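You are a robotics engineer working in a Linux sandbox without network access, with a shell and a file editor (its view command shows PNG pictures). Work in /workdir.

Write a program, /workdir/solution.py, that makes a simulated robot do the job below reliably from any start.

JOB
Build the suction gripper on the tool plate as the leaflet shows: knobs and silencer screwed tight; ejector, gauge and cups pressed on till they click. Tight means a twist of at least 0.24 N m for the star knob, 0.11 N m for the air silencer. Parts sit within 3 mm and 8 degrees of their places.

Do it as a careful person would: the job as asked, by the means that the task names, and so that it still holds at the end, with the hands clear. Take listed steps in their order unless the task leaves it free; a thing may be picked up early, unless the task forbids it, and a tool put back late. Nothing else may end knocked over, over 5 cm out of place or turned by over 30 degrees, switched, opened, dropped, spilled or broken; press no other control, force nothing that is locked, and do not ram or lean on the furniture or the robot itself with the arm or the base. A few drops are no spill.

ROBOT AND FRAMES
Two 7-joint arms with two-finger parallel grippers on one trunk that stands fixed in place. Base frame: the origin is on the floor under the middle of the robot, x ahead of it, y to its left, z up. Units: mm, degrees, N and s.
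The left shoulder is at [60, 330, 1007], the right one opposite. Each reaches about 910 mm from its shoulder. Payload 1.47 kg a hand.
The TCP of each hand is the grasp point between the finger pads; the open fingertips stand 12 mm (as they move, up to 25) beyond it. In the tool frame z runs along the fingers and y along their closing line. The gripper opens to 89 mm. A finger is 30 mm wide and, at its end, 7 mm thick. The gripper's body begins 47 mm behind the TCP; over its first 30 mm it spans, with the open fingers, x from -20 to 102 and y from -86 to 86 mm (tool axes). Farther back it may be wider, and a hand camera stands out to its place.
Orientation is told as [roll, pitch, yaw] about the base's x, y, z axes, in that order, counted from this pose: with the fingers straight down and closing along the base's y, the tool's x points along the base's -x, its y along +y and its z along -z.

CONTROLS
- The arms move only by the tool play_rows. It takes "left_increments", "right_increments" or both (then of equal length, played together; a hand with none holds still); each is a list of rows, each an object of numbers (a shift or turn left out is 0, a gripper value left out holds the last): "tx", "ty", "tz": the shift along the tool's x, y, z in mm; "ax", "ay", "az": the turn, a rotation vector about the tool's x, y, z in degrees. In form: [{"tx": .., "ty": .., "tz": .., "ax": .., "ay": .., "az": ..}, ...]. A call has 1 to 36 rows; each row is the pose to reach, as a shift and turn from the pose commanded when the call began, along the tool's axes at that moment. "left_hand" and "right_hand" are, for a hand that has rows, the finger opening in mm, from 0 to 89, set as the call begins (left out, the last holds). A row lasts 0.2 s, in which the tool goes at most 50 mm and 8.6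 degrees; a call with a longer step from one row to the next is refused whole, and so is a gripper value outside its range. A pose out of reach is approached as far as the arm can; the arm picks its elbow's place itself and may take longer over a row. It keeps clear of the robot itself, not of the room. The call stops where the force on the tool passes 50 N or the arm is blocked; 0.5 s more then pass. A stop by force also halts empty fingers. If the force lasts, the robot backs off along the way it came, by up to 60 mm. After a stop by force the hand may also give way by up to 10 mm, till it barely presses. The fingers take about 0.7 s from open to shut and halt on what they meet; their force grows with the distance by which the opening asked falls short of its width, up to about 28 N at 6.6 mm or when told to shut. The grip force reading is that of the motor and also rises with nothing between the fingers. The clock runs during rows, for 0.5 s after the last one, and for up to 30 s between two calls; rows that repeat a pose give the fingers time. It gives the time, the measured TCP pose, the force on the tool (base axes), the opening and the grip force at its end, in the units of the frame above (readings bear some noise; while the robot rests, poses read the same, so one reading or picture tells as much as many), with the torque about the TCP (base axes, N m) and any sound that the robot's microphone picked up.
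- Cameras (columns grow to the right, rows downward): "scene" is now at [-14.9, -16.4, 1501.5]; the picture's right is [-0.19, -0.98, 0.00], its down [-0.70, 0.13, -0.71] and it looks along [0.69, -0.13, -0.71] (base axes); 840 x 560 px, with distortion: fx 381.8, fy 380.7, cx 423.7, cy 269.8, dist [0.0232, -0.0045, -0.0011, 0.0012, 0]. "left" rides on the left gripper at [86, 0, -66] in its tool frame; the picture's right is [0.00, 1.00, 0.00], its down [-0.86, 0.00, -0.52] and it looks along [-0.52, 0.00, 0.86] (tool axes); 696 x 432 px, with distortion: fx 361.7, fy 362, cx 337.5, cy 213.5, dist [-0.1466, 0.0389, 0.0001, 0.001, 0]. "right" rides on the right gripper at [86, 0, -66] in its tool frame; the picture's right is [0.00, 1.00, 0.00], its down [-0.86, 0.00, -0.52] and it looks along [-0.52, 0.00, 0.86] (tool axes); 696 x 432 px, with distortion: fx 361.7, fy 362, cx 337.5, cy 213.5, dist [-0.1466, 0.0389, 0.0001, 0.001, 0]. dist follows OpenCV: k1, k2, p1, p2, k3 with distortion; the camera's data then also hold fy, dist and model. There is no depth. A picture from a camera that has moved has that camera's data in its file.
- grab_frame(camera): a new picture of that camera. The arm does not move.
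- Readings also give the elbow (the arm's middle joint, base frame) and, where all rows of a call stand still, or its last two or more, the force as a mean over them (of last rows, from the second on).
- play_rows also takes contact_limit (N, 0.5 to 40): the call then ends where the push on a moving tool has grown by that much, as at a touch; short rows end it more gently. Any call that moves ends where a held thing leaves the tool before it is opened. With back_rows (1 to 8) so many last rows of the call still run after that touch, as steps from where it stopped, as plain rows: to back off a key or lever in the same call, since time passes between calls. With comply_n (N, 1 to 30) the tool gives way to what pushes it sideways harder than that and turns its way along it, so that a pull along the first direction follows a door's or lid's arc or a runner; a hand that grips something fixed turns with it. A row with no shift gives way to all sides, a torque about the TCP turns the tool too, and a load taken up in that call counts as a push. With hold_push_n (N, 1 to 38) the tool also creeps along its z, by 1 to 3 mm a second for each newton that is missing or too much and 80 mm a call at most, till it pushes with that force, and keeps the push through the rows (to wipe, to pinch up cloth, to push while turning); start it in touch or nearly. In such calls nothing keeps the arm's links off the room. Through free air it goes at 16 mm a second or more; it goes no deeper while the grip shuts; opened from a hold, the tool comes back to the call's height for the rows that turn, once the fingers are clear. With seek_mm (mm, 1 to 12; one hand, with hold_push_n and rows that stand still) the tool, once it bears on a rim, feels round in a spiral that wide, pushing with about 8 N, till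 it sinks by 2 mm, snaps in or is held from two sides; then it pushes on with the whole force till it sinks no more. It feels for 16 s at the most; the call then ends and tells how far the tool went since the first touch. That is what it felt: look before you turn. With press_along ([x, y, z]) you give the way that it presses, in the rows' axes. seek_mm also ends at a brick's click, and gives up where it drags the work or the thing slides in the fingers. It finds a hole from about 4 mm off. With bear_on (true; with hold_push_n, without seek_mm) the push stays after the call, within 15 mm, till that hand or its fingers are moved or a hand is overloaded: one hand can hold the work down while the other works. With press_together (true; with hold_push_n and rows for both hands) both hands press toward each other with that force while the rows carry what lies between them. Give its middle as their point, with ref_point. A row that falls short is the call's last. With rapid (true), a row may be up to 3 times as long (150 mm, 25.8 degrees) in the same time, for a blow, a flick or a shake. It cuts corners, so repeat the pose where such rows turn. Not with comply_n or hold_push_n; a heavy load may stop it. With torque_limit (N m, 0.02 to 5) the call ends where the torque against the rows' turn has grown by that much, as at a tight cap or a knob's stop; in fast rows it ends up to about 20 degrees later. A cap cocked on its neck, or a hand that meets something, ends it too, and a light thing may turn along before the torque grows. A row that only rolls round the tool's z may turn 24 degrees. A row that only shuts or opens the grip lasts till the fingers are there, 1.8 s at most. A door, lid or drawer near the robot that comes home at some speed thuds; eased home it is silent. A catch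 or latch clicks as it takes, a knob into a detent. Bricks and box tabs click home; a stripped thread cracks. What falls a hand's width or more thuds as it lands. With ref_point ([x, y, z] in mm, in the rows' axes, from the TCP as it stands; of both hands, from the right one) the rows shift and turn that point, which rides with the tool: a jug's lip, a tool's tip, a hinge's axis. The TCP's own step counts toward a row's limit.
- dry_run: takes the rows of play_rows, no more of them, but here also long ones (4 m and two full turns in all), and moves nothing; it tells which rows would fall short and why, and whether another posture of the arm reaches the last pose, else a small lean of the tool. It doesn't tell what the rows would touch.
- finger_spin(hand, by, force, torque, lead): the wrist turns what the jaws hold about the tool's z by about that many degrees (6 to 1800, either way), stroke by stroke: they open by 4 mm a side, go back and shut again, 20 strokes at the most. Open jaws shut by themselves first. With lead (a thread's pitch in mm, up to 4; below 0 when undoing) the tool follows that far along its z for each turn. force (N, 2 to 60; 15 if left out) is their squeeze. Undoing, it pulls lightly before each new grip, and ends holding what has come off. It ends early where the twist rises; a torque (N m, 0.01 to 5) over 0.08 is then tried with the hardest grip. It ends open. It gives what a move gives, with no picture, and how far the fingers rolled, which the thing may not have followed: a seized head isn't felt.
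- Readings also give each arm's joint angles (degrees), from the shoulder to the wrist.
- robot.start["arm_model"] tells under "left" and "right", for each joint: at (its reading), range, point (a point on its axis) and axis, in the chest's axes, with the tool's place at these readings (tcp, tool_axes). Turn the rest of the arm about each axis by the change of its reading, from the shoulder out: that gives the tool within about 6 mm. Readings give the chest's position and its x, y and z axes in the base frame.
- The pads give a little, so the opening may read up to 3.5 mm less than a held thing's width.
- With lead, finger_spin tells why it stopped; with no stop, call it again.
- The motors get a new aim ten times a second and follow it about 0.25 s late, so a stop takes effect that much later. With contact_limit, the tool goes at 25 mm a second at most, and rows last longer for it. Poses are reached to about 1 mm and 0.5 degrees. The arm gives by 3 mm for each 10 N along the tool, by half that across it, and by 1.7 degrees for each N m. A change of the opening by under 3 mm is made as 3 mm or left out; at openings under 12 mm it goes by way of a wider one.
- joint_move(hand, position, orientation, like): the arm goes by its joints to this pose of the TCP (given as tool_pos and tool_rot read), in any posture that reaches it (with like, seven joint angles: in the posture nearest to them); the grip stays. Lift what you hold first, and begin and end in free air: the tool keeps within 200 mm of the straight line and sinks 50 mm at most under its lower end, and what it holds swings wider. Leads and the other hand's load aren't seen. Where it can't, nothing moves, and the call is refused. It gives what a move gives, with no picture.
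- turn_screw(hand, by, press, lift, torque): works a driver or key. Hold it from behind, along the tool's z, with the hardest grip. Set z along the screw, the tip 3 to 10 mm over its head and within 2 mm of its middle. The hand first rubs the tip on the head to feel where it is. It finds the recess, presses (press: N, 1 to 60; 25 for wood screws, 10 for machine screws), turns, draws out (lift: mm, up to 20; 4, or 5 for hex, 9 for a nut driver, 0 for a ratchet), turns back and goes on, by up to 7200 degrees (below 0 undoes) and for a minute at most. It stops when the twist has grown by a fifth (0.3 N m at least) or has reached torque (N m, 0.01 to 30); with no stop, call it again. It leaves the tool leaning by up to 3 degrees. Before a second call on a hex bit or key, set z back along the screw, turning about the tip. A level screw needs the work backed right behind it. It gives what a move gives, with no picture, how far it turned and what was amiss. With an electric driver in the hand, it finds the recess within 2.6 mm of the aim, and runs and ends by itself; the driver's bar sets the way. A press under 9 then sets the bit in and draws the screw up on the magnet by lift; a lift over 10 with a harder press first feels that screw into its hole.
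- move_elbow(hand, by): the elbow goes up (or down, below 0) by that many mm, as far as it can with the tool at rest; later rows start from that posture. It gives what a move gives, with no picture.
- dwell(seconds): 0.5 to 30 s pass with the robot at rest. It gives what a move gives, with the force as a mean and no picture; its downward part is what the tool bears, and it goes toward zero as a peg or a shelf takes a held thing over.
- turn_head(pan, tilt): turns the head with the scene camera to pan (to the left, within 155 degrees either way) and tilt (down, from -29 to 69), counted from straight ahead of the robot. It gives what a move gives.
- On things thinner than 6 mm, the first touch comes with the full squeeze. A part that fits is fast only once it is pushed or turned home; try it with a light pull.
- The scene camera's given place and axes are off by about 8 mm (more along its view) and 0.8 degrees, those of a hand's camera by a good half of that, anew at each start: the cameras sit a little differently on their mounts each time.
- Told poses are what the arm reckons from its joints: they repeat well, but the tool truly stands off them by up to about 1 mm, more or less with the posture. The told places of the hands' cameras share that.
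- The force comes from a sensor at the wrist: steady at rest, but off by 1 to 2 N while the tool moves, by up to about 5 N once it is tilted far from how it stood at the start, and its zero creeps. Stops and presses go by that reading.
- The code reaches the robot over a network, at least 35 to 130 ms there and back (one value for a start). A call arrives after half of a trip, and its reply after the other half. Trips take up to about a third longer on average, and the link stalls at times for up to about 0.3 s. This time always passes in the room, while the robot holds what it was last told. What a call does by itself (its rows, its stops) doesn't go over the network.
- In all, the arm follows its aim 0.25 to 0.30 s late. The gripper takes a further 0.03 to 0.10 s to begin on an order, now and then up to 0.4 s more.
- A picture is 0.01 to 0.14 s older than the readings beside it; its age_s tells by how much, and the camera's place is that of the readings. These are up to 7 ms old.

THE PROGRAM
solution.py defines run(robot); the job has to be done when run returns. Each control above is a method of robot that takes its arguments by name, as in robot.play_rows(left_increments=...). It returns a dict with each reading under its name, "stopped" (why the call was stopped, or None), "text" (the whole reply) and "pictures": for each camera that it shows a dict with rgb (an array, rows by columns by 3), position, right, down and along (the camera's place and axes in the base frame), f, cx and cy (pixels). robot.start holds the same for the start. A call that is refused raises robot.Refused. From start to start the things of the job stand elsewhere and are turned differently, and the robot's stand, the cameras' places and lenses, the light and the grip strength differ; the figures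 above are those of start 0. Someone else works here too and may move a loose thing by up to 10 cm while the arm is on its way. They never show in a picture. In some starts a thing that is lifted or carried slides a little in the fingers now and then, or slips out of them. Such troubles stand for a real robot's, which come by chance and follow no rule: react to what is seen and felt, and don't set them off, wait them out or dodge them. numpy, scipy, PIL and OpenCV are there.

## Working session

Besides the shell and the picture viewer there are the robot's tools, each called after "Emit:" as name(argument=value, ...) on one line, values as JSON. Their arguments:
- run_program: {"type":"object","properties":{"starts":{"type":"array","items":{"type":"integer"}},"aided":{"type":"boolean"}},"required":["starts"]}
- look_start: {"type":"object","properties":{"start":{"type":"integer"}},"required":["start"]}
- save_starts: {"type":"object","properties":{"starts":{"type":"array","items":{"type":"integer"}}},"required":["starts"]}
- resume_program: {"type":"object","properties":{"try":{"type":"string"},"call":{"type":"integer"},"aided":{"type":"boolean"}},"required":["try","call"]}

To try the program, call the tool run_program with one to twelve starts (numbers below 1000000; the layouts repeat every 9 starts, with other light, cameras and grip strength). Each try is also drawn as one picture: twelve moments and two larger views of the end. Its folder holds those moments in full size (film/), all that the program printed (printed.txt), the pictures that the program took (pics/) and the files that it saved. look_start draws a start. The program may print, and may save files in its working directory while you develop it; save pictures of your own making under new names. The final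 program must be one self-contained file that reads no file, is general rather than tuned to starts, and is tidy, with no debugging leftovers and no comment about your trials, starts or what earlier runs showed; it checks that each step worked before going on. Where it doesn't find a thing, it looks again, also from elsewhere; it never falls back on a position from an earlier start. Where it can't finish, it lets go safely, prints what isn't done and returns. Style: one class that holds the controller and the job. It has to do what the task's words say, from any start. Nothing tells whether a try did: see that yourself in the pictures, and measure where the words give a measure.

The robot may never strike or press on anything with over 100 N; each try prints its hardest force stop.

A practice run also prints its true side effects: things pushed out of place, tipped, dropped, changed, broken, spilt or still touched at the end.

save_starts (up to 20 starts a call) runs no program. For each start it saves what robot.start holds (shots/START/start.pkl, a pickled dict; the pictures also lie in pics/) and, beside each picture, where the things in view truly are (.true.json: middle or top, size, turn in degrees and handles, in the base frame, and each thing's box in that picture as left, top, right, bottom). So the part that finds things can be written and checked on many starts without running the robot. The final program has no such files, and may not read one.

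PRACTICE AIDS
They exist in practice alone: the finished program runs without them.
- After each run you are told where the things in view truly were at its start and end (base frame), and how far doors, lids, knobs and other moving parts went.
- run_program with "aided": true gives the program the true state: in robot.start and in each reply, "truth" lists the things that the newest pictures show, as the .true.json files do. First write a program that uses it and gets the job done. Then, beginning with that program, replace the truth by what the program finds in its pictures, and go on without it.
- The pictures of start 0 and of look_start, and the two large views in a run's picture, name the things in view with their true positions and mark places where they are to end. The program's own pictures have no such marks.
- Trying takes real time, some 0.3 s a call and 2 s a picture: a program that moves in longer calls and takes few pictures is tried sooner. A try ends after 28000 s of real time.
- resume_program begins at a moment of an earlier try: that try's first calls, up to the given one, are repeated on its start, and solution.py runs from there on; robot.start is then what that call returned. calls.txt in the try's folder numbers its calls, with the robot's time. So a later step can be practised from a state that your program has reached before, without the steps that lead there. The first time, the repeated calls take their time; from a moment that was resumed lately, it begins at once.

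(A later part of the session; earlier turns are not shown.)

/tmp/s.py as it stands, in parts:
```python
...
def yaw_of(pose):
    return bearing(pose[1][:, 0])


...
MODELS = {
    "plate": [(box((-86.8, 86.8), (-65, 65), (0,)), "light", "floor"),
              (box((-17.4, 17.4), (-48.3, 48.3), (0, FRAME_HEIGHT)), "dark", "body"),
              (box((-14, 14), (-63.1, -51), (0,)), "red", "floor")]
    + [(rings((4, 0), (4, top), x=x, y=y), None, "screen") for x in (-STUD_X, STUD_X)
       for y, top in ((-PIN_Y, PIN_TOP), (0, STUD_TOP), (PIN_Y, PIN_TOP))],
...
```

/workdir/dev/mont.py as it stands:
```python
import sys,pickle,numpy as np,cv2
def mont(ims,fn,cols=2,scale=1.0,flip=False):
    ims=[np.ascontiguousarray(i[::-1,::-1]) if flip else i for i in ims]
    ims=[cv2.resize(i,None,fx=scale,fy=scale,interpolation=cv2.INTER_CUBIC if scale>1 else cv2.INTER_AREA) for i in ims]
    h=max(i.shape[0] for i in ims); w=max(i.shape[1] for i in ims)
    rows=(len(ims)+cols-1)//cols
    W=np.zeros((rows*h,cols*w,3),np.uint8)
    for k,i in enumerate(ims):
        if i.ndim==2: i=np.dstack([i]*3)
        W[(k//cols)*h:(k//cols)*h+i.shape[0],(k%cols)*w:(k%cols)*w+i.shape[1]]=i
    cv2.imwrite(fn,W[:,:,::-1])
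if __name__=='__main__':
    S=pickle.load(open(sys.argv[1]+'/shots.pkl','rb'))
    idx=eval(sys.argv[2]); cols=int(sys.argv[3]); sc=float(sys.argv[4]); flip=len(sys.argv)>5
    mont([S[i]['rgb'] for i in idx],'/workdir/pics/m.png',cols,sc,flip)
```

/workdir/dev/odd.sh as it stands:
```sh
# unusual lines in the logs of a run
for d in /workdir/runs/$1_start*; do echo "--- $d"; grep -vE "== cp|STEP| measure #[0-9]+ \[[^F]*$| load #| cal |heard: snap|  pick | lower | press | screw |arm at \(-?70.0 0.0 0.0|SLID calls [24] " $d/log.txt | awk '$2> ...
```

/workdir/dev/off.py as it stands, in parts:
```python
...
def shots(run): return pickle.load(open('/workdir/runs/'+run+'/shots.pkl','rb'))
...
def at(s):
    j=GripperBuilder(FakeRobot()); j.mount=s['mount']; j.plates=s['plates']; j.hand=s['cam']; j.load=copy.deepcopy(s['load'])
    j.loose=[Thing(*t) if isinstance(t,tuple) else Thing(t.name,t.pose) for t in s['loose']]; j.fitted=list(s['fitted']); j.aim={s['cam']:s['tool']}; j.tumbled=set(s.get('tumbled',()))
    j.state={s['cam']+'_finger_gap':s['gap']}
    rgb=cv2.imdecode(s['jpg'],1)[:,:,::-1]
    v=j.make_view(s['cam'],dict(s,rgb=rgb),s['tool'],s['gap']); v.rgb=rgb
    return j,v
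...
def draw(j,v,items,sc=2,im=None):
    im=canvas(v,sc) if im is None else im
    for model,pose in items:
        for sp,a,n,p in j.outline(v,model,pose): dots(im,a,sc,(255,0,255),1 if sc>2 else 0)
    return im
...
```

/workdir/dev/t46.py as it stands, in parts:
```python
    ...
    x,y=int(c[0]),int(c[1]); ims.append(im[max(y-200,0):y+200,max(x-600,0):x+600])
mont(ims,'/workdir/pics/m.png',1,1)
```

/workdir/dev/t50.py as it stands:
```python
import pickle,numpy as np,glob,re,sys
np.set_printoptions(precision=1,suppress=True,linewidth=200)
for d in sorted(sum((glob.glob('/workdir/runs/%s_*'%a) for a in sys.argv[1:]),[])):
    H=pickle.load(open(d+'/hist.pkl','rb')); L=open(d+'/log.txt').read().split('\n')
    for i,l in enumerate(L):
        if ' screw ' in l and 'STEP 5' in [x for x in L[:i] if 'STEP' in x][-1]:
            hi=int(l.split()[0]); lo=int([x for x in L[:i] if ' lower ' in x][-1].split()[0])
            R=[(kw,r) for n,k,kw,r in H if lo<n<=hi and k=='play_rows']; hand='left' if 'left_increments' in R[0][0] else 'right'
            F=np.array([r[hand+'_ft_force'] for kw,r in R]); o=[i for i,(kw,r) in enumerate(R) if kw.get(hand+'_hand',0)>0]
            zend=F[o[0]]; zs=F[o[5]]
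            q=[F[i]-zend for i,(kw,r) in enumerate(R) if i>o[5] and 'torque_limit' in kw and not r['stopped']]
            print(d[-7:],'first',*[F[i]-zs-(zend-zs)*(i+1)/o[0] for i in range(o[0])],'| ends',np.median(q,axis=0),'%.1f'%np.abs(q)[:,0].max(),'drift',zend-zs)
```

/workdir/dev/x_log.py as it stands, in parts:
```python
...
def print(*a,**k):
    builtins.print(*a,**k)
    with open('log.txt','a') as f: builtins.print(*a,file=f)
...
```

Emit:
run_program(starts=[49,50,51,52,53,54,55,56,57,58,59,60])

```text
start 49: the program ran to its end; ended at 1595 s after 958 calls; force stops 0; side effects: none; picture: runs/033_start49/film.png
truly, at the start (base frame, mm): cup arm middle [732.0, 144.0, 778.0], turned -4.0 degrees; guide bush middle [625.0, -95.0, 748.0], turned 120.0 degrees; coil spring middle [621.0, -211.0, 753.0], turned 121.0 degrees; guide bush middle [593.0, -146.0, 748.0], turned 100.0 degrees; coil spring middle [555.0, -143.0, 753.0], turned 67.0 degrees; cup arm middle [828.0, 246.0, 778.0], turned 5.0 degrees; guide bush middle [512.0, -328.0, 748.0], turned 95.0 degrees; coil spring middle [648.0, -319.0, 753.0], turned 74.0 degrees; guide bush middle [597.0, -286.0, 748.0], turned 106.0 degrees; coil spring middle [599.0, -353.0, 753.0], turned 64.0 degrees; star knob middle [594.0, 269.0, 751.0], turned 121.0 degrees; suction cup middle [698.0, -154.0, 760.0], turned 94.0 degrees; suction cup middle [697.0, -255.0, 760.0], turned 80.0 degrees; star knob middle [521.0, 332.0, 751.0], turned 87.0 degrees; suction cup middle [786.0, -200.0, 760.0], turned 91.0 degrees; suction cup middle [740.0, -359.0, 760.0], turned 77.0 degrees
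truly, at the end (base frame, mm): cup arm middle [780.0, -20.0, 823.0], turned -90.0 degrees; guide bush middle [781.0, -117.0, 814.0], turned 69.0 degrees; coil spring middle [640.0, 77.0, 835.0], turned 130.0 degrees; guide bush middle [640.0, -117.0, 814.0], turned 121.0 degrees; coil spring middle [780.0, 77.0, 835.0], turned 66.0 degrees; cup arm middle [640.0, -20.0, 823.0], turned -90.0 degrees; guide bush middle [780.0, 77.0, 814.0], turned 125.0 degrees; coil spring middle [780.0, -117.0, 835.0], turned 94.0 degrees; guide bush middle [640.0, 77.0, 814.0], turned 145.0 degrees; coil spring middle [641.0, -117.0, 835.0], turned 84.0 degrees; star knob middle [780.0, -20.0, 812.0], turned 102.0 degrees; suction cup middle [640.0, 77.0, 868.0], turned 112.0 degrees; suction cup middle [781.0, -117.0, 868.0], turned 89.0 degrees; star knob middle [640.0, -20.0, 812.0], turned 46.0 degrees; suction cup middle [640.0, -117.0, 868.0], turned 52.0 degrees; suction cup middle [779.0, 77.0, 868.0], turned 108.0 degrees
The suction gripper is built.

start 50: the program ran to its end; ended at 1667 s after 975 calls; force stops 0; side effects: none; picture: runs/033_start50/film.png
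truly, at the start (base frame, mm): cup arm middle [675.0, 141.0, 778.0], turned 17.0 degrees; guide bush middle [585.0, -191.0, 748.0], turned 103.0 degrees; coil spring middle [563.0, -115.0, 753.0], turned 81.0 degrees; guide bush middle [573.0, -274.0, 748.0], turned 56.0 degrees; coil spring middle [743.0, -263.0, 753.0], turned 54.0 degrees; cup arm middle [681.0, 245.0, 778.0], turned -4.0 degrees; guide bush middle [530.0, -284.0, 748.0], turned 58.0 degrees; coil spring middle [629.0, -267.0, 753.0], turned 100.0 degrees; guide bush middle [571.0, -378.0, 748.0], turned 96.0 degrees; coil spring middle [631.0, -429.0, 753.0], turned 93.0 degrees; star knob middle [544.0, 335.0, 751.0], turned 95.0 degrees; suction cup middle [712.0, -161.0, 760.0], turned 108.0 degrees; suction cup middle [690.0, -347.0, 760.0], turned 93.0 degrees; star knob middle [577.0, 396.0, 751.0], turned 74.0 degrees; suction cup middle [817.0, -122.0, 760.0], turned 107.0 degrees; suction cup middle [765.0, -360.0, 760.0], turned 61.0 degrees
truly, at the end (base frame, mm): cup arm middle [780.0, -20.0, 823.0], turned -90.0 degrees; guide bush middle [640.0, -117.0, 814.0], turned 114.0 degrees; coil spring middle [780.0, -116.0, 835.0], turned 72.0 degrees; guide bush middle [781.0, 77.0, 814.0], turned 76.0 degrees; coil spring middle [640.0, -117.0, 835.0], turned 64.0 degrees; cup arm middle [640.0, -20.0, 823.0], turned -90.0 degrees; guide bush middle [779.0, -117.0, 814.0], turned 67.0 degrees; coil spring middle [639.0, 77.0, 835.0], turned 120.0 degrees; guide bush middle [639.0, 77.0, 814.0], turned 146.0 degrees; coil spring middle [780.0, 78.0, 835.0], turned 123.0 degrees; star knob middle [780.0, -20.0, 812.0], turned 78.0 degrees; suction cup middle [641.0, -117.0,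 868.0], turned 68.0 degrees; suction cup middle [779.0, -117.0, 868.0], turned 113.0 degrees; star knob middle [640.0, -20.0, 812.0], turned 48.0 degrees; suction cup middle [781.0, 77.0, 868.0], turned 107.0 degrees; suction cup middle [640.0, 77.0, 868.0], turned 99.0 degrees
The suction gripper is built.

start 51: the program ran to its end; ended at 391 s after 283 calls; force stops 0; side effects: none; picture: runs/033_start51/film.png
truly, at the start (base frame, mm): cup arm middle [638.0, 132.0, 778.0], turned -10.0 degrees; guide bush middle [599.0, -76.0, 748.0], turned 63.0 degrees; coil spring middle [531.0, -65.0, 753.0], turned 50.0 degrees; guide bush middle [653.0, -142.0, 748.0], turned 79.0 degrees; coil spring middle [549.0, -166.0, 753.0], turned 88.0 degrees; cup arm middle [731.0, 219.0, 778.0], turned 1.0 degrees; guide bush middle [584.0, -204.0, 748.0], turned 116.0 degrees; coil spring middle [702.0, -203.0, 753.0], turned 84.0 degrees; guide bush middle [539.0, -372.0, 748.0], turned 72.0 degrees; coil spring middle [555.0, -278.0, 753.0], turned 118.0 degrees; star knob middle [533.0, 296.0, 751.0], turned 118.0 degrees; suction cup middle [715.0, -147.0, 760.0], turned 103.0 degrees; suction cup middle [701.0, -258.0, 760.0], turned 90.0 degrees; star knob middle [716.0, 285.0, 751.0], turned 77.0 degrees; suction cup middle [804.0, -239.0, 760.0], turned 107.0 degrees; suction cup middle [743.0, -343.0, 760.0], turned 70.0 degrees
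truly, at the end (base frame, mm): cup arm middle [640.0, 27.0, 829.0], turned -90.0 degrees; guide bush middle [599.0, -76.0, 748.0], turned 63.0 degrees; coil spring middle [531.0, -65.0, 753.0], turned 50.0 degrees; guide bush middle [653.0, -142.0, 748.0], turned 79.0 degrees; coil spring middle [549.0, -166.0, 753.0], turned 88.0 degrees; cup arm middle [731.0, 219.0, 778.0], turned 1.0 degrees; guide bush middle [584.0, -204.0, 748.0], turned 116.0 degrees; coil spring middle [702.0, -203.0, 753.0], turned 84.0 degrees; guide bush middle [539.0, -372.0, 748.0], turned 72.0 degrees; coil spring middle [555.0, -278.0, 753.0], turned 118.0 degrees; star knob middle [533.0, 296.0, 751.0], turned 118.0 degrees; suction cup middle [539.0, -490.0, 760.0], turned 73.0 degrees; suction cup middle [701.0, -258.0, 760.0], turned 90.0 degrees; star knob middle [716.0, 285.0, 751.0], turned 77.0 degrees; suction cup middle [804.0, -239.0, 760.0], turned 107.0 degrees; suction cup middle [743.0, -343.0, 760.0], turned 70.0 degrees
Trouble: the arm was not held by both hands.
Trouble: the arm was not held by both hands.
Trouble: the arm was not held by both hands.
Trouble: the arm was not held by both hands.
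Trouble: the arm was not held by both hands.
Trouble: the arm was not held by both hands.
Stopped: the arm could not be put on. Not put on: 2 x arm, 2 x knob, 1 x silencer, 1 x gauge, 4 x bush, 4 x spring, 4 x cup

start 52: the program ran to its end; ended at 1852 s after 1204 calls; force stops 0; side effects: none; picture: runs/033_start52/film.png
truly, at the start (base frame, mm): cup arm middle [719.0, 122.0, 778.0], turned 18.0 degrees; guide bush middle [638.0, -168.0, 748.0], turned 74.0 degrees; coil spring middle [725.0, -136.0, 753.0], turned 92.0 degrees; guide bush middle [570.0, -157.0, 748.0], turned 74.0 degrees; coil spring middle [602.0, -255.0, 753.0], turned 76.0 degrees; cup arm middle [696.0, 241.0, 778.0], turned 2.0 degrees; guide bush middle [525.0, -281.0, 748.0], turned 100.0 degrees; coil spring middle [575.0, -205.0, 753.0], turned 118.0 degrees; guide bush middle [561.0, -352.0, 748.0], turned 80.0 degrees; coil spring middle [568.0, -310.0, 753.0], turned 59.0 degrees; star knob middle [598.0, 329.0, 751.0], turned 74.0 degrees; suction cup middle [705.0, -203.0, 760.0], turned 91.0 degrees; suction cup middle [687.0, -273.0, 760.0], turned 80.0 degrees; star knob middle [584.0, 390.0, 751.0], turned 106.0 degrees; suction cup middle [773.0, -221.0, 760.0], turned 92.0 degrees; suction cup middle [701.0, -368.0, 760.0], turned 116.0 degrees
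truly, at the end (base frame, mm): cup arm middle [780.0, -19.0, 823.0], turned -90.0 degrees; guide bush middle [640.0, -117.0, 814.0], turned 45.0 degrees; coil spring middle [640.0, -117.0, 835.0], turned 41.0 degrees; guide bush middle [780.0, -116.0, 814.0], turned 73.0 degrees; coil spring middle [781.0, 78.0, 835.0], turned 97.0 degrees; cup arm middle [640.0, -20.0, 823.0], turned -90.0 degrees; guide bush middle [781.0, 78.0, 814.0], turned 119.0 degrees; coil spring middle [640.0, 77.0, 835.0], turned 138.0 degrees; guide bush middle [640.0, 77.0, 814.0], turned 111.0 degrees; coil spring middle [780.0, -117.0, 835.0], turned 88.0 degrees; star knob middle [640.0, -20.0, 812.0], turned 49.0 degrees; suction cup middle [640.0, -117.0, 868.0], turned 91.0 degrees; suction cup middle [640.0, 77.0, 868.0], turned 120.0 degrees; star knob middle [780.0, -20.0, 812.0], turned 79.0 degrees; suction cup middle [779.0, -116.0, 868.0], turned 101.0 degrees; suction cup middle [781.0, 78.0, 868.0], turned 146.0 degrees
The suction gripper is built.

start 53: the program ran to its end; ended at 1527 s after 910 calls; force stops 0; side effects: none; picture: runs/033_start53/film.png
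truly, at the start (base frame, mm): cup arm middle [686.0, 136.0, 778.0], turned 16.0 degrees; guide bush middle [543.0, -136.0, 748.0], turned 80.0 degrees; coil spring middle [643.0, -145.0, 753.0], turned 80.0 degrees; guide bush middle [558.0, -273.0, 748.0], turned 108.0 degrees; coil spring middle [522.0, -223.0, 753.0], turned 57.0 degrees; cup arm middle [701.0, 242.0, 778.0], turned 2.0 degrees; guide bush middle [520.0, -269.0, 748.0], turned 82.0 degrees; coil spring middle [647.0, -327.0, 753.0], turned 86.0 degrees; guide bush middle [686.0, -364.0, 748.0], turned 101.0 degrees; coil spring middle [564.0, -337.0, 753.0], turned 75.0 degrees; star knob middle [525.0, 258.0, 751.0], turned 69.0 degrees; suction cup middle [744.0, -144.0, 760.0], turned 82.0 degrees; suction cup middle [584.0, -196.0, 760.0], turned 78.0 degrees; star knob middle [580.0, 396.0, 751.0], turned 84.0 degrees; suction cup middle [690.0, -252.0, 760.0], turned 108.0 degrees; suction cup middle [785.0, -309.0, 760.0], turned 56.0 degrees
truly, at the end (base frame, mm): cup arm middle [780.0, -20.0, 823.0], turned -90.0 degrees; guide bush middle [780.0, 77.0, 814.0], turned 89.0 degrees; coil spring middle [640.0, -117.0, 835.0], turned 21.0 degrees; guide bush middle [780.0, -117.0, 814.0], turned 119.0 degrees; coil spring middle [640.0, 77.0, 835.0], turned 77.0 degrees; cup arm middle [640.0, -20.0, 823.0], turned -90.0 degrees; guide bush middle [640.0, 77.0, 814.0], turned 112.0 degrees; coil spring middle [780.0, 77.0, 835.0], turned 115.0 degrees; guide bush middle [640.0, -117.0, 814.0], turned 141.0 degrees; coil spring middle [780.0, -117.0, 835.0], turned 94.0 degrees; star knob middle [780.0, -20.0, 812.0], turned 52.0 degrees; suction cup middle [640.0, 77.0, 868.0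], turned 101.0 degrees; suction cup middle [640.0, -117.0, 868.0], turned 89.0 degrees; star knob middle [640.0, -20.0, 812.0], turned 47.0 degrees; suction cup middle [780.0, -117.0, 868.0], turned 119.0 degrees; suction cup middle [780.0, 77.0, 868.0], turned 86.0 degrees
The suction gripper is built.

start 54: the program ran to its end; ended at 1585 s after 922 calls; force stops 0; side effects: none; picture: runs/033_start54/film.png
truly, at the start (base frame, mm): cup arm middle [673.0, 124.0, 778.0], turned 30.0 degrees; guide bush middle [611.0, -167.0, 748.0], turned 86.0 degrees; coil spring middle [611.0, -103.0, 753.0], turned 106.0 degrees; guide bush middle [550.0, -178.0, 748.0], turned 103.0 degrees; coil spring middle [530.0, -226.0, 753.0], turned 95.0 degrees; cup arm middle [750.0, 246.0, 778.0], turned -3.0 degrees; guide bush middle [530.0, -300.0, 748.0], turned 67.0 degrees; coil spring middle [656.0, -265.0, 753.0], turned 64.0 degrees; guide bush middle [550.0, -356.0, 748.0], turned 119.0 degrees; coil spring middle [749.0, -297.0, 753.0], turned 80.0 degrees; star knob middle [532.0, 306.0, 751.0], turned 61.0 degrees; suction cup middle [739.0, -249.0, 760.0], turned 88.0 degrees; suction cup middle [587.0, -254.0, 760.0], turned 85.0 degrees; star knob middle [544.0, 389.0, 751.0], turned 120.0 degrees; suction cup middle [700.0, -155.0, 760.0], turned 114.0 degrees; suction cup middle [719.0, -365.0, 760.0], turned 117.0 degrees
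truly, at the end (base frame, mm): cup arm middle [780.0, -20.0, 823.0], turned -90.0 degrees; guide bush middle [641.0, -117.0, 814.0], turned 57.0 degrees; coil spring middle [641.0, -118.0, 835.0], turned 97.0 degrees; guide bush middle [640.0, 77.0, 814.0], turned 152.0 degrees; coil spring middle [779.0, 78.0, 835.0], turned 126.0 degrees; cup arm middle [640.0, -20.0, 823.0], turned -90.0 degrees; guide bush middle [781.0, -117.0, 814.0], turned 77.0 degrees; coil spring middle [781.0, -117.0, 835.0], turned 65.0 degrees; guide bush middle [780.0, 77.0, 814.0], turned 150.0 degrees; coil spring middle [640.0, 77.0, 835.0], turned 29.0 degrees; star knob middle [640.0, -20.0, 812.0], turned 22.0 degrees; suction cup middle [640.0, 77.0, 868.0], turned 119.0 degrees; suction cup middle [779.0, 77.0, 868.0], turned 106.0 degrees; star knob middle [780.0, -20.0, 812.0], turned 79.0 degrees; suction cup middle [640.0, -117.0, 868.0], turned 63.0 degrees; suction cup middle [781.0, -117.0, 868.0], turned 137.0 degrees
The suction gripper is built.

start 55: the program ran to its end; ended at 1579 s after 929 calls; force stops 0; side effects: none; picture: runs/033_start55/film.png
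truly, at the start (base frame, mm): cup arm middle [674.0, 128.0, 778.0], turned -29.0 degrees; guide bush middle [638.0, -148.0, 748.0], turned 60.0 degrees; coil spring middle [638.0, -204.0, 753.0], turned 57.0 degrees; guide bush middle [525.0, -154.0, 748.0], turned 55.0 degrees; coil spring middle [629.0, -289.0, 753.0], turned 124.0 degrees; cup arm middle [791.0, 247.0, 778.0], turned -3.0 degrees; guide bush middle [555.0, -216.0, 748.0], turned 66.0 degrees; coil spring middle [582.0, -286.0, 753.0], turned 59.0 degrees; guide bush middle [673.0, -405.0, 748.0], turned 111.0 degrees; coil spring middle [649.0, -334.0, 753.0], turned 53.0 degrees; star knob middle [578.0, 243.0, 751.0], turned 89.0 degrees; suction cup middle [717.0, -162.0, 760.0], turned 63.0 degrees; suction cup middle [735.0, -250.0, 760.0], turned 101.0 degrees; star knob middle [568.0, 319.0, 751.0], turned 109.0 degrees; suction cup middle [800.0, -220.0, 760.0], turned 90.0 degrees; suction cup middle [734.0, -355.0, 760.0], turned 100.0 degrees
truly, at the end (base frame, mm): cup arm middle [780.0, -20.0, 823.0], turned -90.0 degrees; guide bush middle [640.0, -117.0, 814.0], turned 0.0 degrees; coil spring middle [781.0, 77.0, 835.0], turned 77.0 degrees; guide bush middle [781.0, 78.0, 814.0], turned 65.0 degrees; coil spring middle [780.0, -116.0, 835.0], turned 134.0 degrees; cup arm middle [640.0, -20.0, 823.0], turned -90.0 degrees; guide bush middle [640.0, 77.0, 814.0], turned 96.0 degrees; coil spring middle [641.0, -118.0, 835.0], turned 69.0 degrees; guide bush middle [781.0, -117.0, 814.0], turned 142.0 degrees; coil spring middle [640.0, 77.0, 835.0], turned 82.0 degrees; star knob middle [780.0, -20.0, 812.0], turned 80.0 degrees; suction cup middle [640.0, -117.0, 868.0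], turned 23.0 degrees; suction cup middle [640.0, 77.0, 868.0], turned 132.0 degrees; star knob middle [640.0, -20.0, 812.0], turned 73.0 degrees; suction cup middle [780.0, 77.0, 868.0], turned 110.0 degrees; suction cup middle [780.0, -117.0, 868.0], turned 121.0 degrees
The suction gripper is built.

start 56: the program ran to its end; ended at 1464 s after 888 calls; force stops 0; side effects: none; picture: runs/033_start56/film.png
truly, at the start (base frame, mm): cup arm middle [671.0, 156.0, 778.0], turned 14.0 degrees; guide bush middle [527.0, -222.0, 748.0], turned 58.0 degrees; coil spring middle [693.0, -228.0, 753.0], turned 82.0 degrees; guide bush middle [694.0, -169.0, 748.0], turned 74.0 degrees; coil spring middle [623.0, -261.0, 753.0], turned 111.0 degrees; cup arm middle [666.0, 237.0, 778.0], turned 2.0 degrees; guide bush middle [571.0, -281.0, 748.0], turned 111.0 degrees; coil spring middle [522.0, -304.0, 753.0], turned 69.0 degrees; guide bush middle [578.0, -388.0, 748.0], turned 58.0 degrees; coil spring middle [753.0, -376.0, 753.0], turned 102.0 degrees; star knob middle [626.0, 320.0, 751.0], turned 74.0 degrees; suction cup middle [591.0, -127.0, 760.0], turned 127.0 degrees; suction cup middle [730.0, -290.0, 760.0], turned 100.0 degrees; star knob middle [542.0, 355.0, 751.0], turned 79.0 degrees; suction cup middle [780.0, -210.0, 760.0], turned 112.0 degrees; suction cup middle [824.0, -325.0, 760.0], turned 72.0 degrees
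truly, at the end (base frame, mm): cup arm middle [780.0, -20.0, 823.0], turned -90.0 degrees; guide bush middle [781.0, 77.0, 814.0], turned 78.0 degrees; coil spring middle [781.0, 77.0, 835.0], turned 102.0 degrees; guide bush middle [640.0, -117.0, 814.0], turned 34.0 degrees; coil spring middle [781.0, -117.0, 835.0], turned 122.0 degrees; cup arm middle [640.0, -20.0, 823.0], turned -90.0 degrees; guide bush middle [640.0, 77.0, 814.0], turned 141.0 degrees; coil spring middle [641.0, 78.0, 835.0], turned 99.0 degrees; guide bush middle [781.0, -117.0, 814.0], turned 89.0 degrees; coil spring middle [641.0, -117.0, 835.0], turned 122.0 degrees; star knob middle [640.0, -20.0, 812.0], turned 46.0 degrees; suction cup middle [640.0, 77.0, 868.0], turned 158.0 degrees; suction cup middle [780.0, -117.0, 868.0], turned 120.0 degrees; star knob middle [780.0, -20.0, 812.0], turned 51.0 degrees; suction cup middle [640.0, -117.0, 868.0], turned 73.0 degrees; suction cup middle [780.0, 77.0, 868.0], turned 104.0 degrees
The suction gripper is built.

start 57: the program ran to its end; ended at 1590 s after 956 calls; force stops 0; side effects: none; picture: runs/033_start57/film.png
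truly, at the start (base frame, mm): cup arm middle [702.0, 125.0, 778.0], turned 12.0 degrees; guide bush middle [535.0, -188.0, 748.0], turned 98.0 degrees; coil spring middle [676.0, -184.0, 753.0], turned 75.0 degrees; guide bush middle [588.0, -189.0, 748.0], turned 64.0 degrees; coil spring middle [532.0, -236.0, 753.0], turned 113.0 degrees; cup arm middle [736.0, 249.0, 778.0], turned 9.0 degrees; guide bush middle [513.0, -282.0, 748.0], turned 71.0 degrees; coil spring middle [564.0, -301.0, 753.0], turned 117.0 degrees; guide bush middle [678.0, -453.0, 748.0], turned 68.0 degrees; coil spring middle [519.0, -382.0, 753.0], turned 54.0 degrees; star knob middle [544.0, 235.0, 751.0], turned 56.0 degrees; suction cup middle [735.0, -236.0, 760.0], turned 92.0 degrees; suction cup middle [704.0, -334.0, 760.0], turned 87.0 degrees; star knob middle [564.0, 421.0, 751.0], turned 114.0 degrees; suction cup middle [738.0, -155.0, 760.0], turned 64.0 degrees; suction cup middle [787.0, -345.0, 760.0], turned 97.0 degrees
truly, at the end (base frame, mm): cup arm middle [780.0, -19.0, 823.0], turned -90.0 degrees; guide bush middle [641.0, -117.0, 814.0], turned 108.0 degrees; coil spring middle [641.0, -117.0, 835.0], turned 55.0 degrees; guide bush middle [640.0, 77.0, 814.0], turned 94.0 degrees; coil spring middle [780.0, 78.0, 835.0], turned 133.0 degrees; cup arm middle [640.0, -20.0, 823.0], turned -90.0 degrees; guide bush middle [780.0, -116.0, 814.0], turned 81.0 degrees; coil spring middle [779.0, -116.0, 835.0], turned 127.0 degrees; guide bush middle [780.0, 78.0, 814.0], turned 108.0 degrees; coil spring middle [640.0, 77.0, 835.0], turned 94.0 degrees; star knob middle [640.0, -20.0, 812.0], turned 47.0 degrees; suction cup middle [640.0, 77.0, 868.0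], turned 121.0 degrees; suction cup middle [780.0, 78.0, 868.0], turned 117.0 degrees; star knob middle [780.0, -20.0, 812.0], turned 76.0 degrees; suction cup middle [640.0, -117.0, 868.0], turned 104.0 degrees; suction cup middle [779.0, -116.0, 868.0], turned 117.0 degrees
The suction gripper is built.

start 58: the program ran to its end; ended at 1559 s after 927 calls; force stops 0; side effects: none; picture: runs/033_start58/film.png
truly, at the start (base frame, mm): cup arm middle [732.0, 144.0, 778.0], turned -4.0 degrees; guide bush middle [625.0, -95.0, 748.0], turned 120.0 degrees; coil spring middle [621.0, -211.0, 753.0], turned 121.0 degrees; guide bush middle [593.0, -146.0, 748.0], turned 100.0 degrees; coil spring middle [555.0, -143.0, 753.0], turned 67.0 degrees; cup arm middle [828.0, 246.0, 778.0], turned 5.0 degrees; guide bush middle [512.0, -328.0, 748.0], turned 95.0 degrees; coil spring middle [648.0, -318.0, 753.0], turned 74.0 degrees; guide bush middle [597.0, -285.0, 748.0], turned 106.0 degrees; coil spring middle [599.0, -352.0, 753.0], turned 65.0 degrees; star knob middle [594.0, 269.0, 751.0], turned 121.0 degrees; suction cup middle [698.0, -154.0, 760.0], turned 94.0 degrees; suction cup middle [697.0, -255.0, 760.0], turned 80.0 degrees; star knob middle [521.0, 332.0, 751.0], turned 87.0 degrees; suction cup middle [786.0, -200.0, 760.0], turned 91.0 degrees; suction cup middle [740.0, -358.0, 760.0], turned 77.0 degrees
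truly, at the end (base frame, mm): cup arm middle [780.0, -19.0, 823.0], turned -90.0 degrees; guide bush middle [781.0, -116.0, 814.0], turned 95.0 degrees; coil spring middle [640.0, 77.0, 835.0], turned 140.0 degrees; guide bush middle [640.0, -117.0, 814.0], turned 121.0 degrees; coil spring middle [780.0, 78.0, 835.0], turned 77.0 degrees; cup arm middle [640.0, -20.0, 823.0], turned -90.0 degrees; guide bush middle [780.0, 78.0, 814.0], turned 125.0 degrees; coil spring middle [781.0, -117.0, 835.0], turned 95.0 degrees; guide bush middle [640.0, 77.0, 814.0], turned 145.0 degrees; coil spring middle [640.0, -117.0, 835.0], turned 85.0 degrees; star knob middle [780.0, -20.0, 812.0], turned 103.0 degrees; suction cup middle [640.0, -117.0, 868.0], turned 44.0 degrees; suction cup middle [781.0, -116.0, 868.0], turned 90.0 degrees; star knob middle [640.0, -20.0, 812.0], turned 50.0 degrees; suction cup middle [640.0, 77.0, 868.0], turned 72.0 degrees; suction cup middle [779.0, 78.0, 868.0], turned 108.0 degrees
The suction gripper is built.

start 59: the program ran to its end; ended at 1554 s after 918 calls; force stops 0; side effects: none; picture: runs/033_start59/film.png
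truly, at the start (base frame, mm): cup arm middle [674.0, 141.0, 778.0], turned 17.0 degrees; guide bush middle [585.0, -191.0, 748.0], turned 103.0 degrees; coil spring middle [563.0, -114.0, 753.0], turned 82.0 degrees; guide bush middle [573.0, -273.0, 748.0], turned 56.0 degrees; coil spring middle [743.0, -263.0, 753.0], turned 54.0 degrees; cup arm middle [681.0, 245.0, 778.0], turned -4.0 degrees; guide bush middle [530.0, -284.0, 748.0], turned 58.0 degrees; coil spring middle [629.0, -267.0, 753.0], turned 100.0 degrees; guide bush middle [571.0, -378.0, 748.0], turned 96.0 degrees; coil spring middle [631.0, -429.0, 753.0], turned 93.0 degrees; star knob middle [544.0, 335.0, 751.0], turned 95.0 degrees; suction cup middle [712.0, -161.0, 760.0], turned 108.0 degrees; suction cup middle [690.0, -347.0, 760.0], turned 93.0 degrees; star knob middle [576.0, 396.0, 751.0], turned 74.0 degrees; suction cup middle [817.0, -121.0, 760.0], turned 107.0 degrees; suction cup middle [765.0, -359.0, 760.0], turned 61.0 degrees
truly, at the end (base frame, mm): cup arm middle [780.0, -20.0, 823.0], turned -90.0 degrees; guide bush middle [641.0, -117.0, 814.0], turned 114.0 degrees; coil spring middle [781.0, -117.0, 835.0], turned 72.0 degrees; guide bush middle [780.0, 78.0, 814.0], turned 76.0 degrees; coil spring middle [641.0, -117.0, 835.0], turned 65.0 degrees; cup arm middle [640.0, -20.0, 823.0], turned -90.0 degrees; guide bush middle [781.0, -117.0, 814.0], turned 68.0 degrees; coil spring middle [640.0, 78.0, 835.0], turned 120.0 degrees; guide bush middle [640.0, 77.0, 814.0], turned 146.0 degrees; coil spring middle [780.0, 78.0, 835.0], turned 124.0 degrees; star knob middle [780.0, -20.0, 812.0], turned 84.0 degrees; suction cup middle [641.0, -117.0,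 868.0], turned 70.0 degrees; suction cup middle [781.0, -117.0, 868.0], turned 113.0 degrees; star knob middle [640.0, -20.0, 812.0], turned 46.0 degrees; suction cup middle [780.0, 77.0, 868.0], turned 107.0 degrees; suction cup middle [639.0, 77.0, 868.0], turned 101.0 degrees
The suction gripper is built.

start 60: the program ran to its end; ended at 1659 s after 959 calls; force stops 0; side effects: none; picture: runs/033_start60/film.png
truly, at the start (base frame, mm): cup arm middle [638.0, 132.0, 778.0], turned -10.0 degrees; guide bush middle [599.0, -76.0, 748.0], turned 63.0 degrees; coil spring middle [531.0, -65.0, 753.0], turned 50.0 degrees; guide bush middle [653.0, -142.0, 748.0], turned 79.0 degrees; coil spring middle [549.0, -166.0, 753.0], turned 88.0 degrees; cup arm middle [731.0, 219.0, 778.0], turned 1.0 degrees; guide bush middle [584.0, -204.0, 748.0], turned 116.0 degrees; coil spring middle [702.0, -203.0, 753.0], turned 84.0 degrees; guide bush middle [539.0, -372.0, 748.0], turned 72.0 degrees; coil spring middle [555.0, -278.0, 753.0], turned 118.0 degrees; star knob middle [533.0, 296.0, 751.0], turned 118.0 degrees; suction cup middle [715.0, -147.0, 760.0], turned 103.0 degrees; suction cup middle [701.0, -258.0, 760.0], turned 90.0 degrees; star knob middle [716.0, 285.0, 751.0], turned 77.0 degrees; suction cup middle [804.0, -239.0, 760.0], turned 107.0 degrees; suction cup middle [743.0, -343.0, 760.0], turned 70.0 degrees
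truly, at the end (base frame, mm): cup arm middle [780.0, -19.0, 823.0], turned -90.0 degrees; guide bush middle [640.0, 77.0, 814.0], turned 34.0 degrees; coil spring middle [780.0, 78.0, 835.0], turned 50.0 degrees; guide bush middle [640.0, -117.0, 814.0], turned 1.0 degrees; coil spring middle [780.0, -116.0, 835.0], turned 89.0 degrees; cup arm middle [640.0, -20.0, 823.0], turned -90.0 degrees; guide bush middle [780.0, -116.0, 814.0], turned 106.0 degrees; coil spring middle [640.0, -116.0, 835.0], turned 114.0 degrees; guide bush middle [781.0, 78.0, 814.0], turned 112.0 degrees; coil spring middle [640.0, 78.0, 835.0], turned 127.0 degrees; star knob middle [640.0, -20.0, 812.0], turned 99.0 degrees; suction cup middle [780.0, 78.0, 868.0], turned 123.0 degrees; suction cup middle [640.0, 77.0, 868.0], turned 120.0 degrees; star knob middle [780.0, -20.0, 812.0], turned 52.0 degrees; suction cup middle [780.0, -116.0, 868.0], turned 118.0 degrees; suction cup middle [640.0, -117.0, 868.0], turned 90.0 degrees
The suction gripper is built.
```

```bash
cd /workdir; sed -n '/STEP 1 /,$p' runs/033_start51/log.txt | cut -c1-190 | head -70
```

```text
  82   112 STEP 1 arm [70.  0.  0.]
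  87   121   SHIFT cup (714.9 -147.6 740.5 y0 t0) right hd 30 tilt 30 room 12.7  #20
  97   133    grasp True gap 36.7
  97   133    set down (538.2 -490.1 740.5 y-30 t0)
 101   143      felt after 22.3 of 32.0 F [-0.1  0.3  0.9]
 102   144      felt after 0.9 of 10.0 F [-0.1  0.   0.5]
 105   147    route: tried 2 dry 1 strain 0.7 0.0s [-77  19  50 144 -23  -2  -8] -> [-60 -18  48 151  46  12 -34] 
 108   152   notice #22 0.1s +cup[ 539 -491] missing {}
 113   159   pick arm (682.6 123.4 740.7 y170 t0) left hd -10 tilt 25 room 18.8  #23
 124   171    load #25 [ 0. -0.  0.] bias -1.1 sup 0.54/146 gap 30.0 
 127   176    load #26 [ 0.1  1.1 -1.8] bias -1.1 sup 0.55/149 gap 30.0 
 127   176    measure #26 [0.6 0.  0. ] 0.2  hd -90
 132   184      lower [ 0.   0.3 10.1] F [-0.5  0.2 -2.4] gap 30.0
 134   192      lower [-0.2  0.7  7.8] F [ 0.7 -0.5 -0.9] gap 30.0
 136   201      SLID calls 4 rise 7.6
 141   207    arm at (-67.4 1.9 2.1 y-87 t5) #27 (-67.4 1.9 2.1 y-87 t5) 0.69
 144   211    measure #28 [0. 0. 0.] 0.0 FAILED hd -25
 151   220    measure #29 [0. 0. 0.] 0.0 FAILED hd 25
Trouble: the arm was not held by both hands.
 165   238    arm at (-69.9 -0.9 9.8 y-89 t2) #30 (-69.9 -0.9 9.8 y-89 t2) 0.68
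 168   242    measure #31 [1.  0.9 0. ] -0.7  hd -25
 175   250    measure #32 [-0.   0.2  0. ] -0.2  hd 25
Trouble: the arm was not held by both hands.
 189   270    arm at (-67.3 1.9 1.6 y-87 t5) #33 (-67.3 1.9 1.6 y-87 t5) 0.68
 192   274    measure #34 [0. 0. 0.] 0.0 FAILED hd -25
 199   282    measure #35 [0. 0. 0.] 0.0 FAILED hd 25
Trouble: the arm was not held by both hands.
 213   300    arm at (-68.3 1.5 3.9 y-87 t6) #36 (-68.3 1.5 3.9 y-87 t6) 0.68
 216   304    measure #37 [0. 0. 0.] 0.0 FAILED hd -25
 223   312    measure #38 [ 0.4 -0.   0. ] -0.0  hd 25
Trouble: the arm was not held by both hands.
 237   331    arm at (-67.7 1.9 3.4 y-87 t5) #39 (-67.7 1.9 3.4 y-87 t5) 0.69
 240   334    measure #40 [0. 0. 0.] 0.0 FAILED hd -25
 247   343    measure #41 [0. 0. 0.] 0.0 FAILED hd 25
Trouble: the arm was not held by both hands.
 261   361    arm at (-67.5 1.8 2.4 y-87 t5) #42 (-67.5 1.8 2.4 y-87 t5) 0.68
 264   365    measure #43 [0. 0. 0.] 0.0 FAILED hd -25
 271   373    measure #44 [0. 0. 0.] 0.0 FAILED hd 25
Trouble: the arm was not held by both hands.
Stopped: the arm could not be put on. Not put on: 2 x arm, 2 x knob, 1 x silencer, 1 x gauge, 4 x bush, 4 x spring, 4 x cup
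 283   391 END real 532 cpu 12
```

```bash
cd /workdir; sh dev/odd.sh 033 150 | grep -vE "route: tried|SWING.*by run|FAILED hd|SWING.*by work|felt after|grasp True|set down" | awk '/^---/{p=($0!~/start51/)} p' | head -90; python3 dev/t50.py 033
```

```text
--- /workdir/runs/033_start49
  89   116   SHIFT cup (697.6 -155.1 738.0 y0 t0) right hd 20 tilt 30 room 10.2  #21
 108   144   notice #23 0.1s +cup[ 538 -452] missing {}
 111   150   SHIFT bush (625.4 -96.4 738.0 y0 t0) right hd 60 tilt 45 room 3.9 slant #24
 133   184   notice #26 0.2s +bush[ 540 -233] missing {}
The suction gripper is built.
 958  1595 END real 2594 cpu 31
--- /workdir/runs/033_start50
  89   120   SHIFT cup (817.1 -121.6 739.3 y0 t0) right hd 50 tilt 45 room 4.8  #21
 110   152   notice #23 0.2s +cup[ 540 -490] missing {}
 196   277    MISPREDICTED [ 45  14 -63 149 -60 -29  45] [ -66   14   57  131 -156   -4  136]
 337   596   notice #42 0.2s +knob[625 424] -knob[576 395] missing {}
 338   598   PICK FAILED None 43.6
The suction gripper is built.
 975  1667 END real 2530 cpu 27
--- /workdir/runs/033_start52
The suction gripper is built.
1204  1852 END real 3052 cpu 27
--- /workdir/runs/033_start53
  85   111   SHIFT cup (743.8 -143.7 739.6 y0 t0) right hd 30 tilt 30 room 13.9  #20
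 106   140   notice #22 0.2s +cup[ 541 -451] missing {}
The suction gripper is built.
 910  1527 END real 2307 cpu 29
--- /workdir/runs/033_start54
  44    61   notice #17 0.4s +gauge[810 391] +silencer[896 302] +arm[749 246] +ejector[710 354] missing {'arm': 1, 'knob': 2}
  47    64   notice #18 0.5s +knob[531 306] +arm[673 123] missing {'knob': 1}
  50    68   notice #19 0.8s +knob[544 389] missing {}
The suction gripper is built.
 922  1585 END real 2539 cpu 32
--- /workdir/runs/033_start55
  67    87   notice #23 0.9s +bush[ 523 -155] missing {}
The suction gripper is built.
 929  1579 END real 2363 cpu 29
--- /workdir/runs/033_start56
The suction gripper is built.
 888  1464 END real 2207 cpu 25
--- /workdir/runs/033_start57
  84   111   SHIFT cup (738.2 -155.2 738.5 y0 t0) right hd 0 tilt 30 room 9.9  #20
 105   140   notice #22 0.1s +cup[ 565 -489] missing {}
The suction gripper is built.
 956  1590 END real 2433 cpu 25
--- /workdir/runs/033_start58
  87   118   SHIFT bush (625.4 -94.6 739.4 y0 t0) right hd 60 tilt 45 room 3.7 slant #20
 109   153   notice #22 0.1s +bush[ 559 -469] missing {}
The suction gripper is built.
 927  1560 END real 2330 cpu 32
--- /workdir/runs/033_start59
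  91   120   SHIFT cup (816.9 -120.7 739.4 y0 t0) right hd 50 tilt 45 room 4.4  #20
 112   152   notice #22 0.1s +cup[ 538 -490] missing {}
The suction gripper is built.
 918  1554 END real 2325 cpu 25
--- /workdir/runs/033_start60
  89   122   SHIFT cup (713.5 -146.8 739.2 y0 t0) right hd 30 tilt 30 room 12.4  #21
 110   153   notice #23 0.1s +cup[ 538 -488] missing {}
 631  1195   notice #62 0.1s +bush[585  -1] -bush[598 -77] missing {}
 632  1196   PICK FAILED None 28.3
The suction gripper is built.
 959  1659 END real 2715 cpu 32
start49 first [-1.6  1.2  4.2] [-1.8  0.6  3.7] [0.1 0.7 3.4] [ 1.9 -0.9  2.3] [-2.   0.9  6.1] [ 0.3 -0.6  5.8] | ends [ 0.1 -1.9  0.3] 2.5 drift [-0.1 -1.  -0.1]
start50 first [0.9 0.1 3.5] [1.  0.  3.3] [-2.1  1.2  4.8] [-1.   0.1  4.4] [-1.6  0.5  5.4] [-3.3  1.1  6.5] | ends [0.4 0.8 1.2] 2.4 drift [ 1.9  1.8 -0.2]
start52 first [-4.7  1.6  5.1] [-4.7  2.7  3.5] [-3.1  2.6  4. ] [-3.3  2.1  3.5] [-4.1  3.   4.7] [-3.2  2.7  4. ] | ends [1.9 0.  0.2] 4.0 drift [-1.3 -1.2 -0.1]
start53 first [ 1.6 -0.1  3.4] [ 0.7 -0.1  3.3] [-1.5 -0.3  4.3] [-1.2  0.9  4.2] [-1.3  0.3  4.4] [-1.3  0.6  4.4] | ends [-0.6  0.2  0. ] 0.9 drift [-0.2  0.  -0.1]
start54 first [-1.8  1.1  4.8] [-1.5  1.2  4.1] [-2.5  1.4  5.5] [-2.7  0.2  5. ] [-1.7 -0.2  5.2] [-3.1  0.7  5.5] | ends [-1.6  0.5 -0. ] 3.2 drift [ 1.8 -0.9 -1.5]
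start55 first [-2.   1.3  4.3] [ 1.5 -0.6  2.3] [-2.6  1.4  5.5] [-2.2  0.4  5. ] [-2.2  0.8  4.9] [ 0.4 -0.7  4.6] | ends [ 0.8 -2.6 -0.2] 2.0 drift [ 0.1 -1.7 -1.3]
start56 first [-2.2  1.6  2.7] [-1.4  0.5  2.1] [-2.6  1.1  4.6] [-2.6  1.4  4.7] [-0.9 -0.4  3.2] [ 0.7 -2.7  3.3] | ends [-1.  -0.3  0.4] 3.3 drift [ 0.4  0.2 -0.4]
start57 first [-1.2  0.9  3.9] [ 1.1 -0.4  3.6] [-1.7  1.2  5.2] [-0.3  0.1  4.3] [-0.2  0.1  4.3] [-0.2  0.1  4.6] | ends [ 1.3 -3.   0.2] 3.4 drift [ 0.1  0.6 -0.3]
start58 first [-1.4  0.7  4.2] [ 0.8 -0.2  3.6] [-2.3  1.1  5.2] [-2.7  1.2  5.3] [ 1.8 -1.2  2.9] [-0.4  0.2  3.4] | ends [ 0.8 -1.8  0. ] 1.4 drift [-0.5  0.1  0.3]
start59 first [-2.6  2.8  4.2] [0.5 1.4 3.4] [-1.8  1.6  3.9] [0.1 0.4 4.2] [-0.2  0.6  4.3] [ 1.1 -1.   2.7] | ends [-0.1 -1.3  0. ] 1.0 drift [0.5 0.1 0.5]
start60 first [-1.4  0.9  3.8] [-1.  -0.1  3.7] [-1.8  0.1  5.1] [-1.5  0.3  4.4] [-1.5  0.5  4.5] [-1.6 -0.   5.2] | ends [-0.  -1.8  0. ] 0.8 drift [0.  0.2 0.2]
```

```bash
cd /workdir; grep -E "arm" runs/033_start51/log.txt | head -8 | cut -c1-200; cd dev; cat > t51.py <<'E'
from off import *
S=shots('033_start51'); ims=[]
for i in (13,14,15,23,24,25):
    j,v=at(S[i]); nxt=S[i+1]['loose']
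    im=draw(j,v,[(MODELS['arm'],p) for n,p in nxt if n=='arm'],1)
    cv2.putText(im,str(i),(3,16),0,0.55,(255,0,255),2); ims.append(im); print(i,[(p[0].round(),round(yaw_of(p))) for n,p in nxt if n=='arm'])
mont(ims,'/workdir/pics/m.png',2,1)
E
python3 t51.py
```

```text
  36    52   notice #13 0.6s +silencer[895 310] +knob[717 285] +arm[683 124] +arm[732 219] +ejector[663 365] missing {'knob': 1, 'gauge': 1}
  82   112 STEP 1 arm [70.  0.  0.]
 113   159   pick arm (682.6 123.4 740.7 y170 t0) left hd -10 tilt 25 room 18.8  #23
 141   207    arm at (-67.4 1.9 2.1 y-87 t5) #27 (-67.4 1.9 2.1 y-87 t5) 0.69
Trouble: the arm was not held by both hands.
 165   238    arm at (-69.9 -0.9 9.8 y-89 t2) #30 (-69.9 -0.9 9.8 y-89 t2) 0.68
Trouble: the arm was not held by both hands.
 189   270    arm at (-67.3 1.9 1.6 y-87 t5) #33 (-67.3 1.9 1.6 y-87 t5) 0.68
13 [(array([683., 124., 741.]), 170), (array([732., 219., 741.]), 1)]
14 [(array([682., 123., 741.]), 170), (array([731., 218., 741.]), 1)]
15 [(array([682., 123., 741.]), 170), (array([732., 218., 741.]), 1)]
23 [(array([683., 123., 741.]), 170), (array([731., 218., 741.]), 1)]
24 [(array([731., 218., 741.]), 1)]
25 [(array([731., 218., 741.]), 1)]
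```

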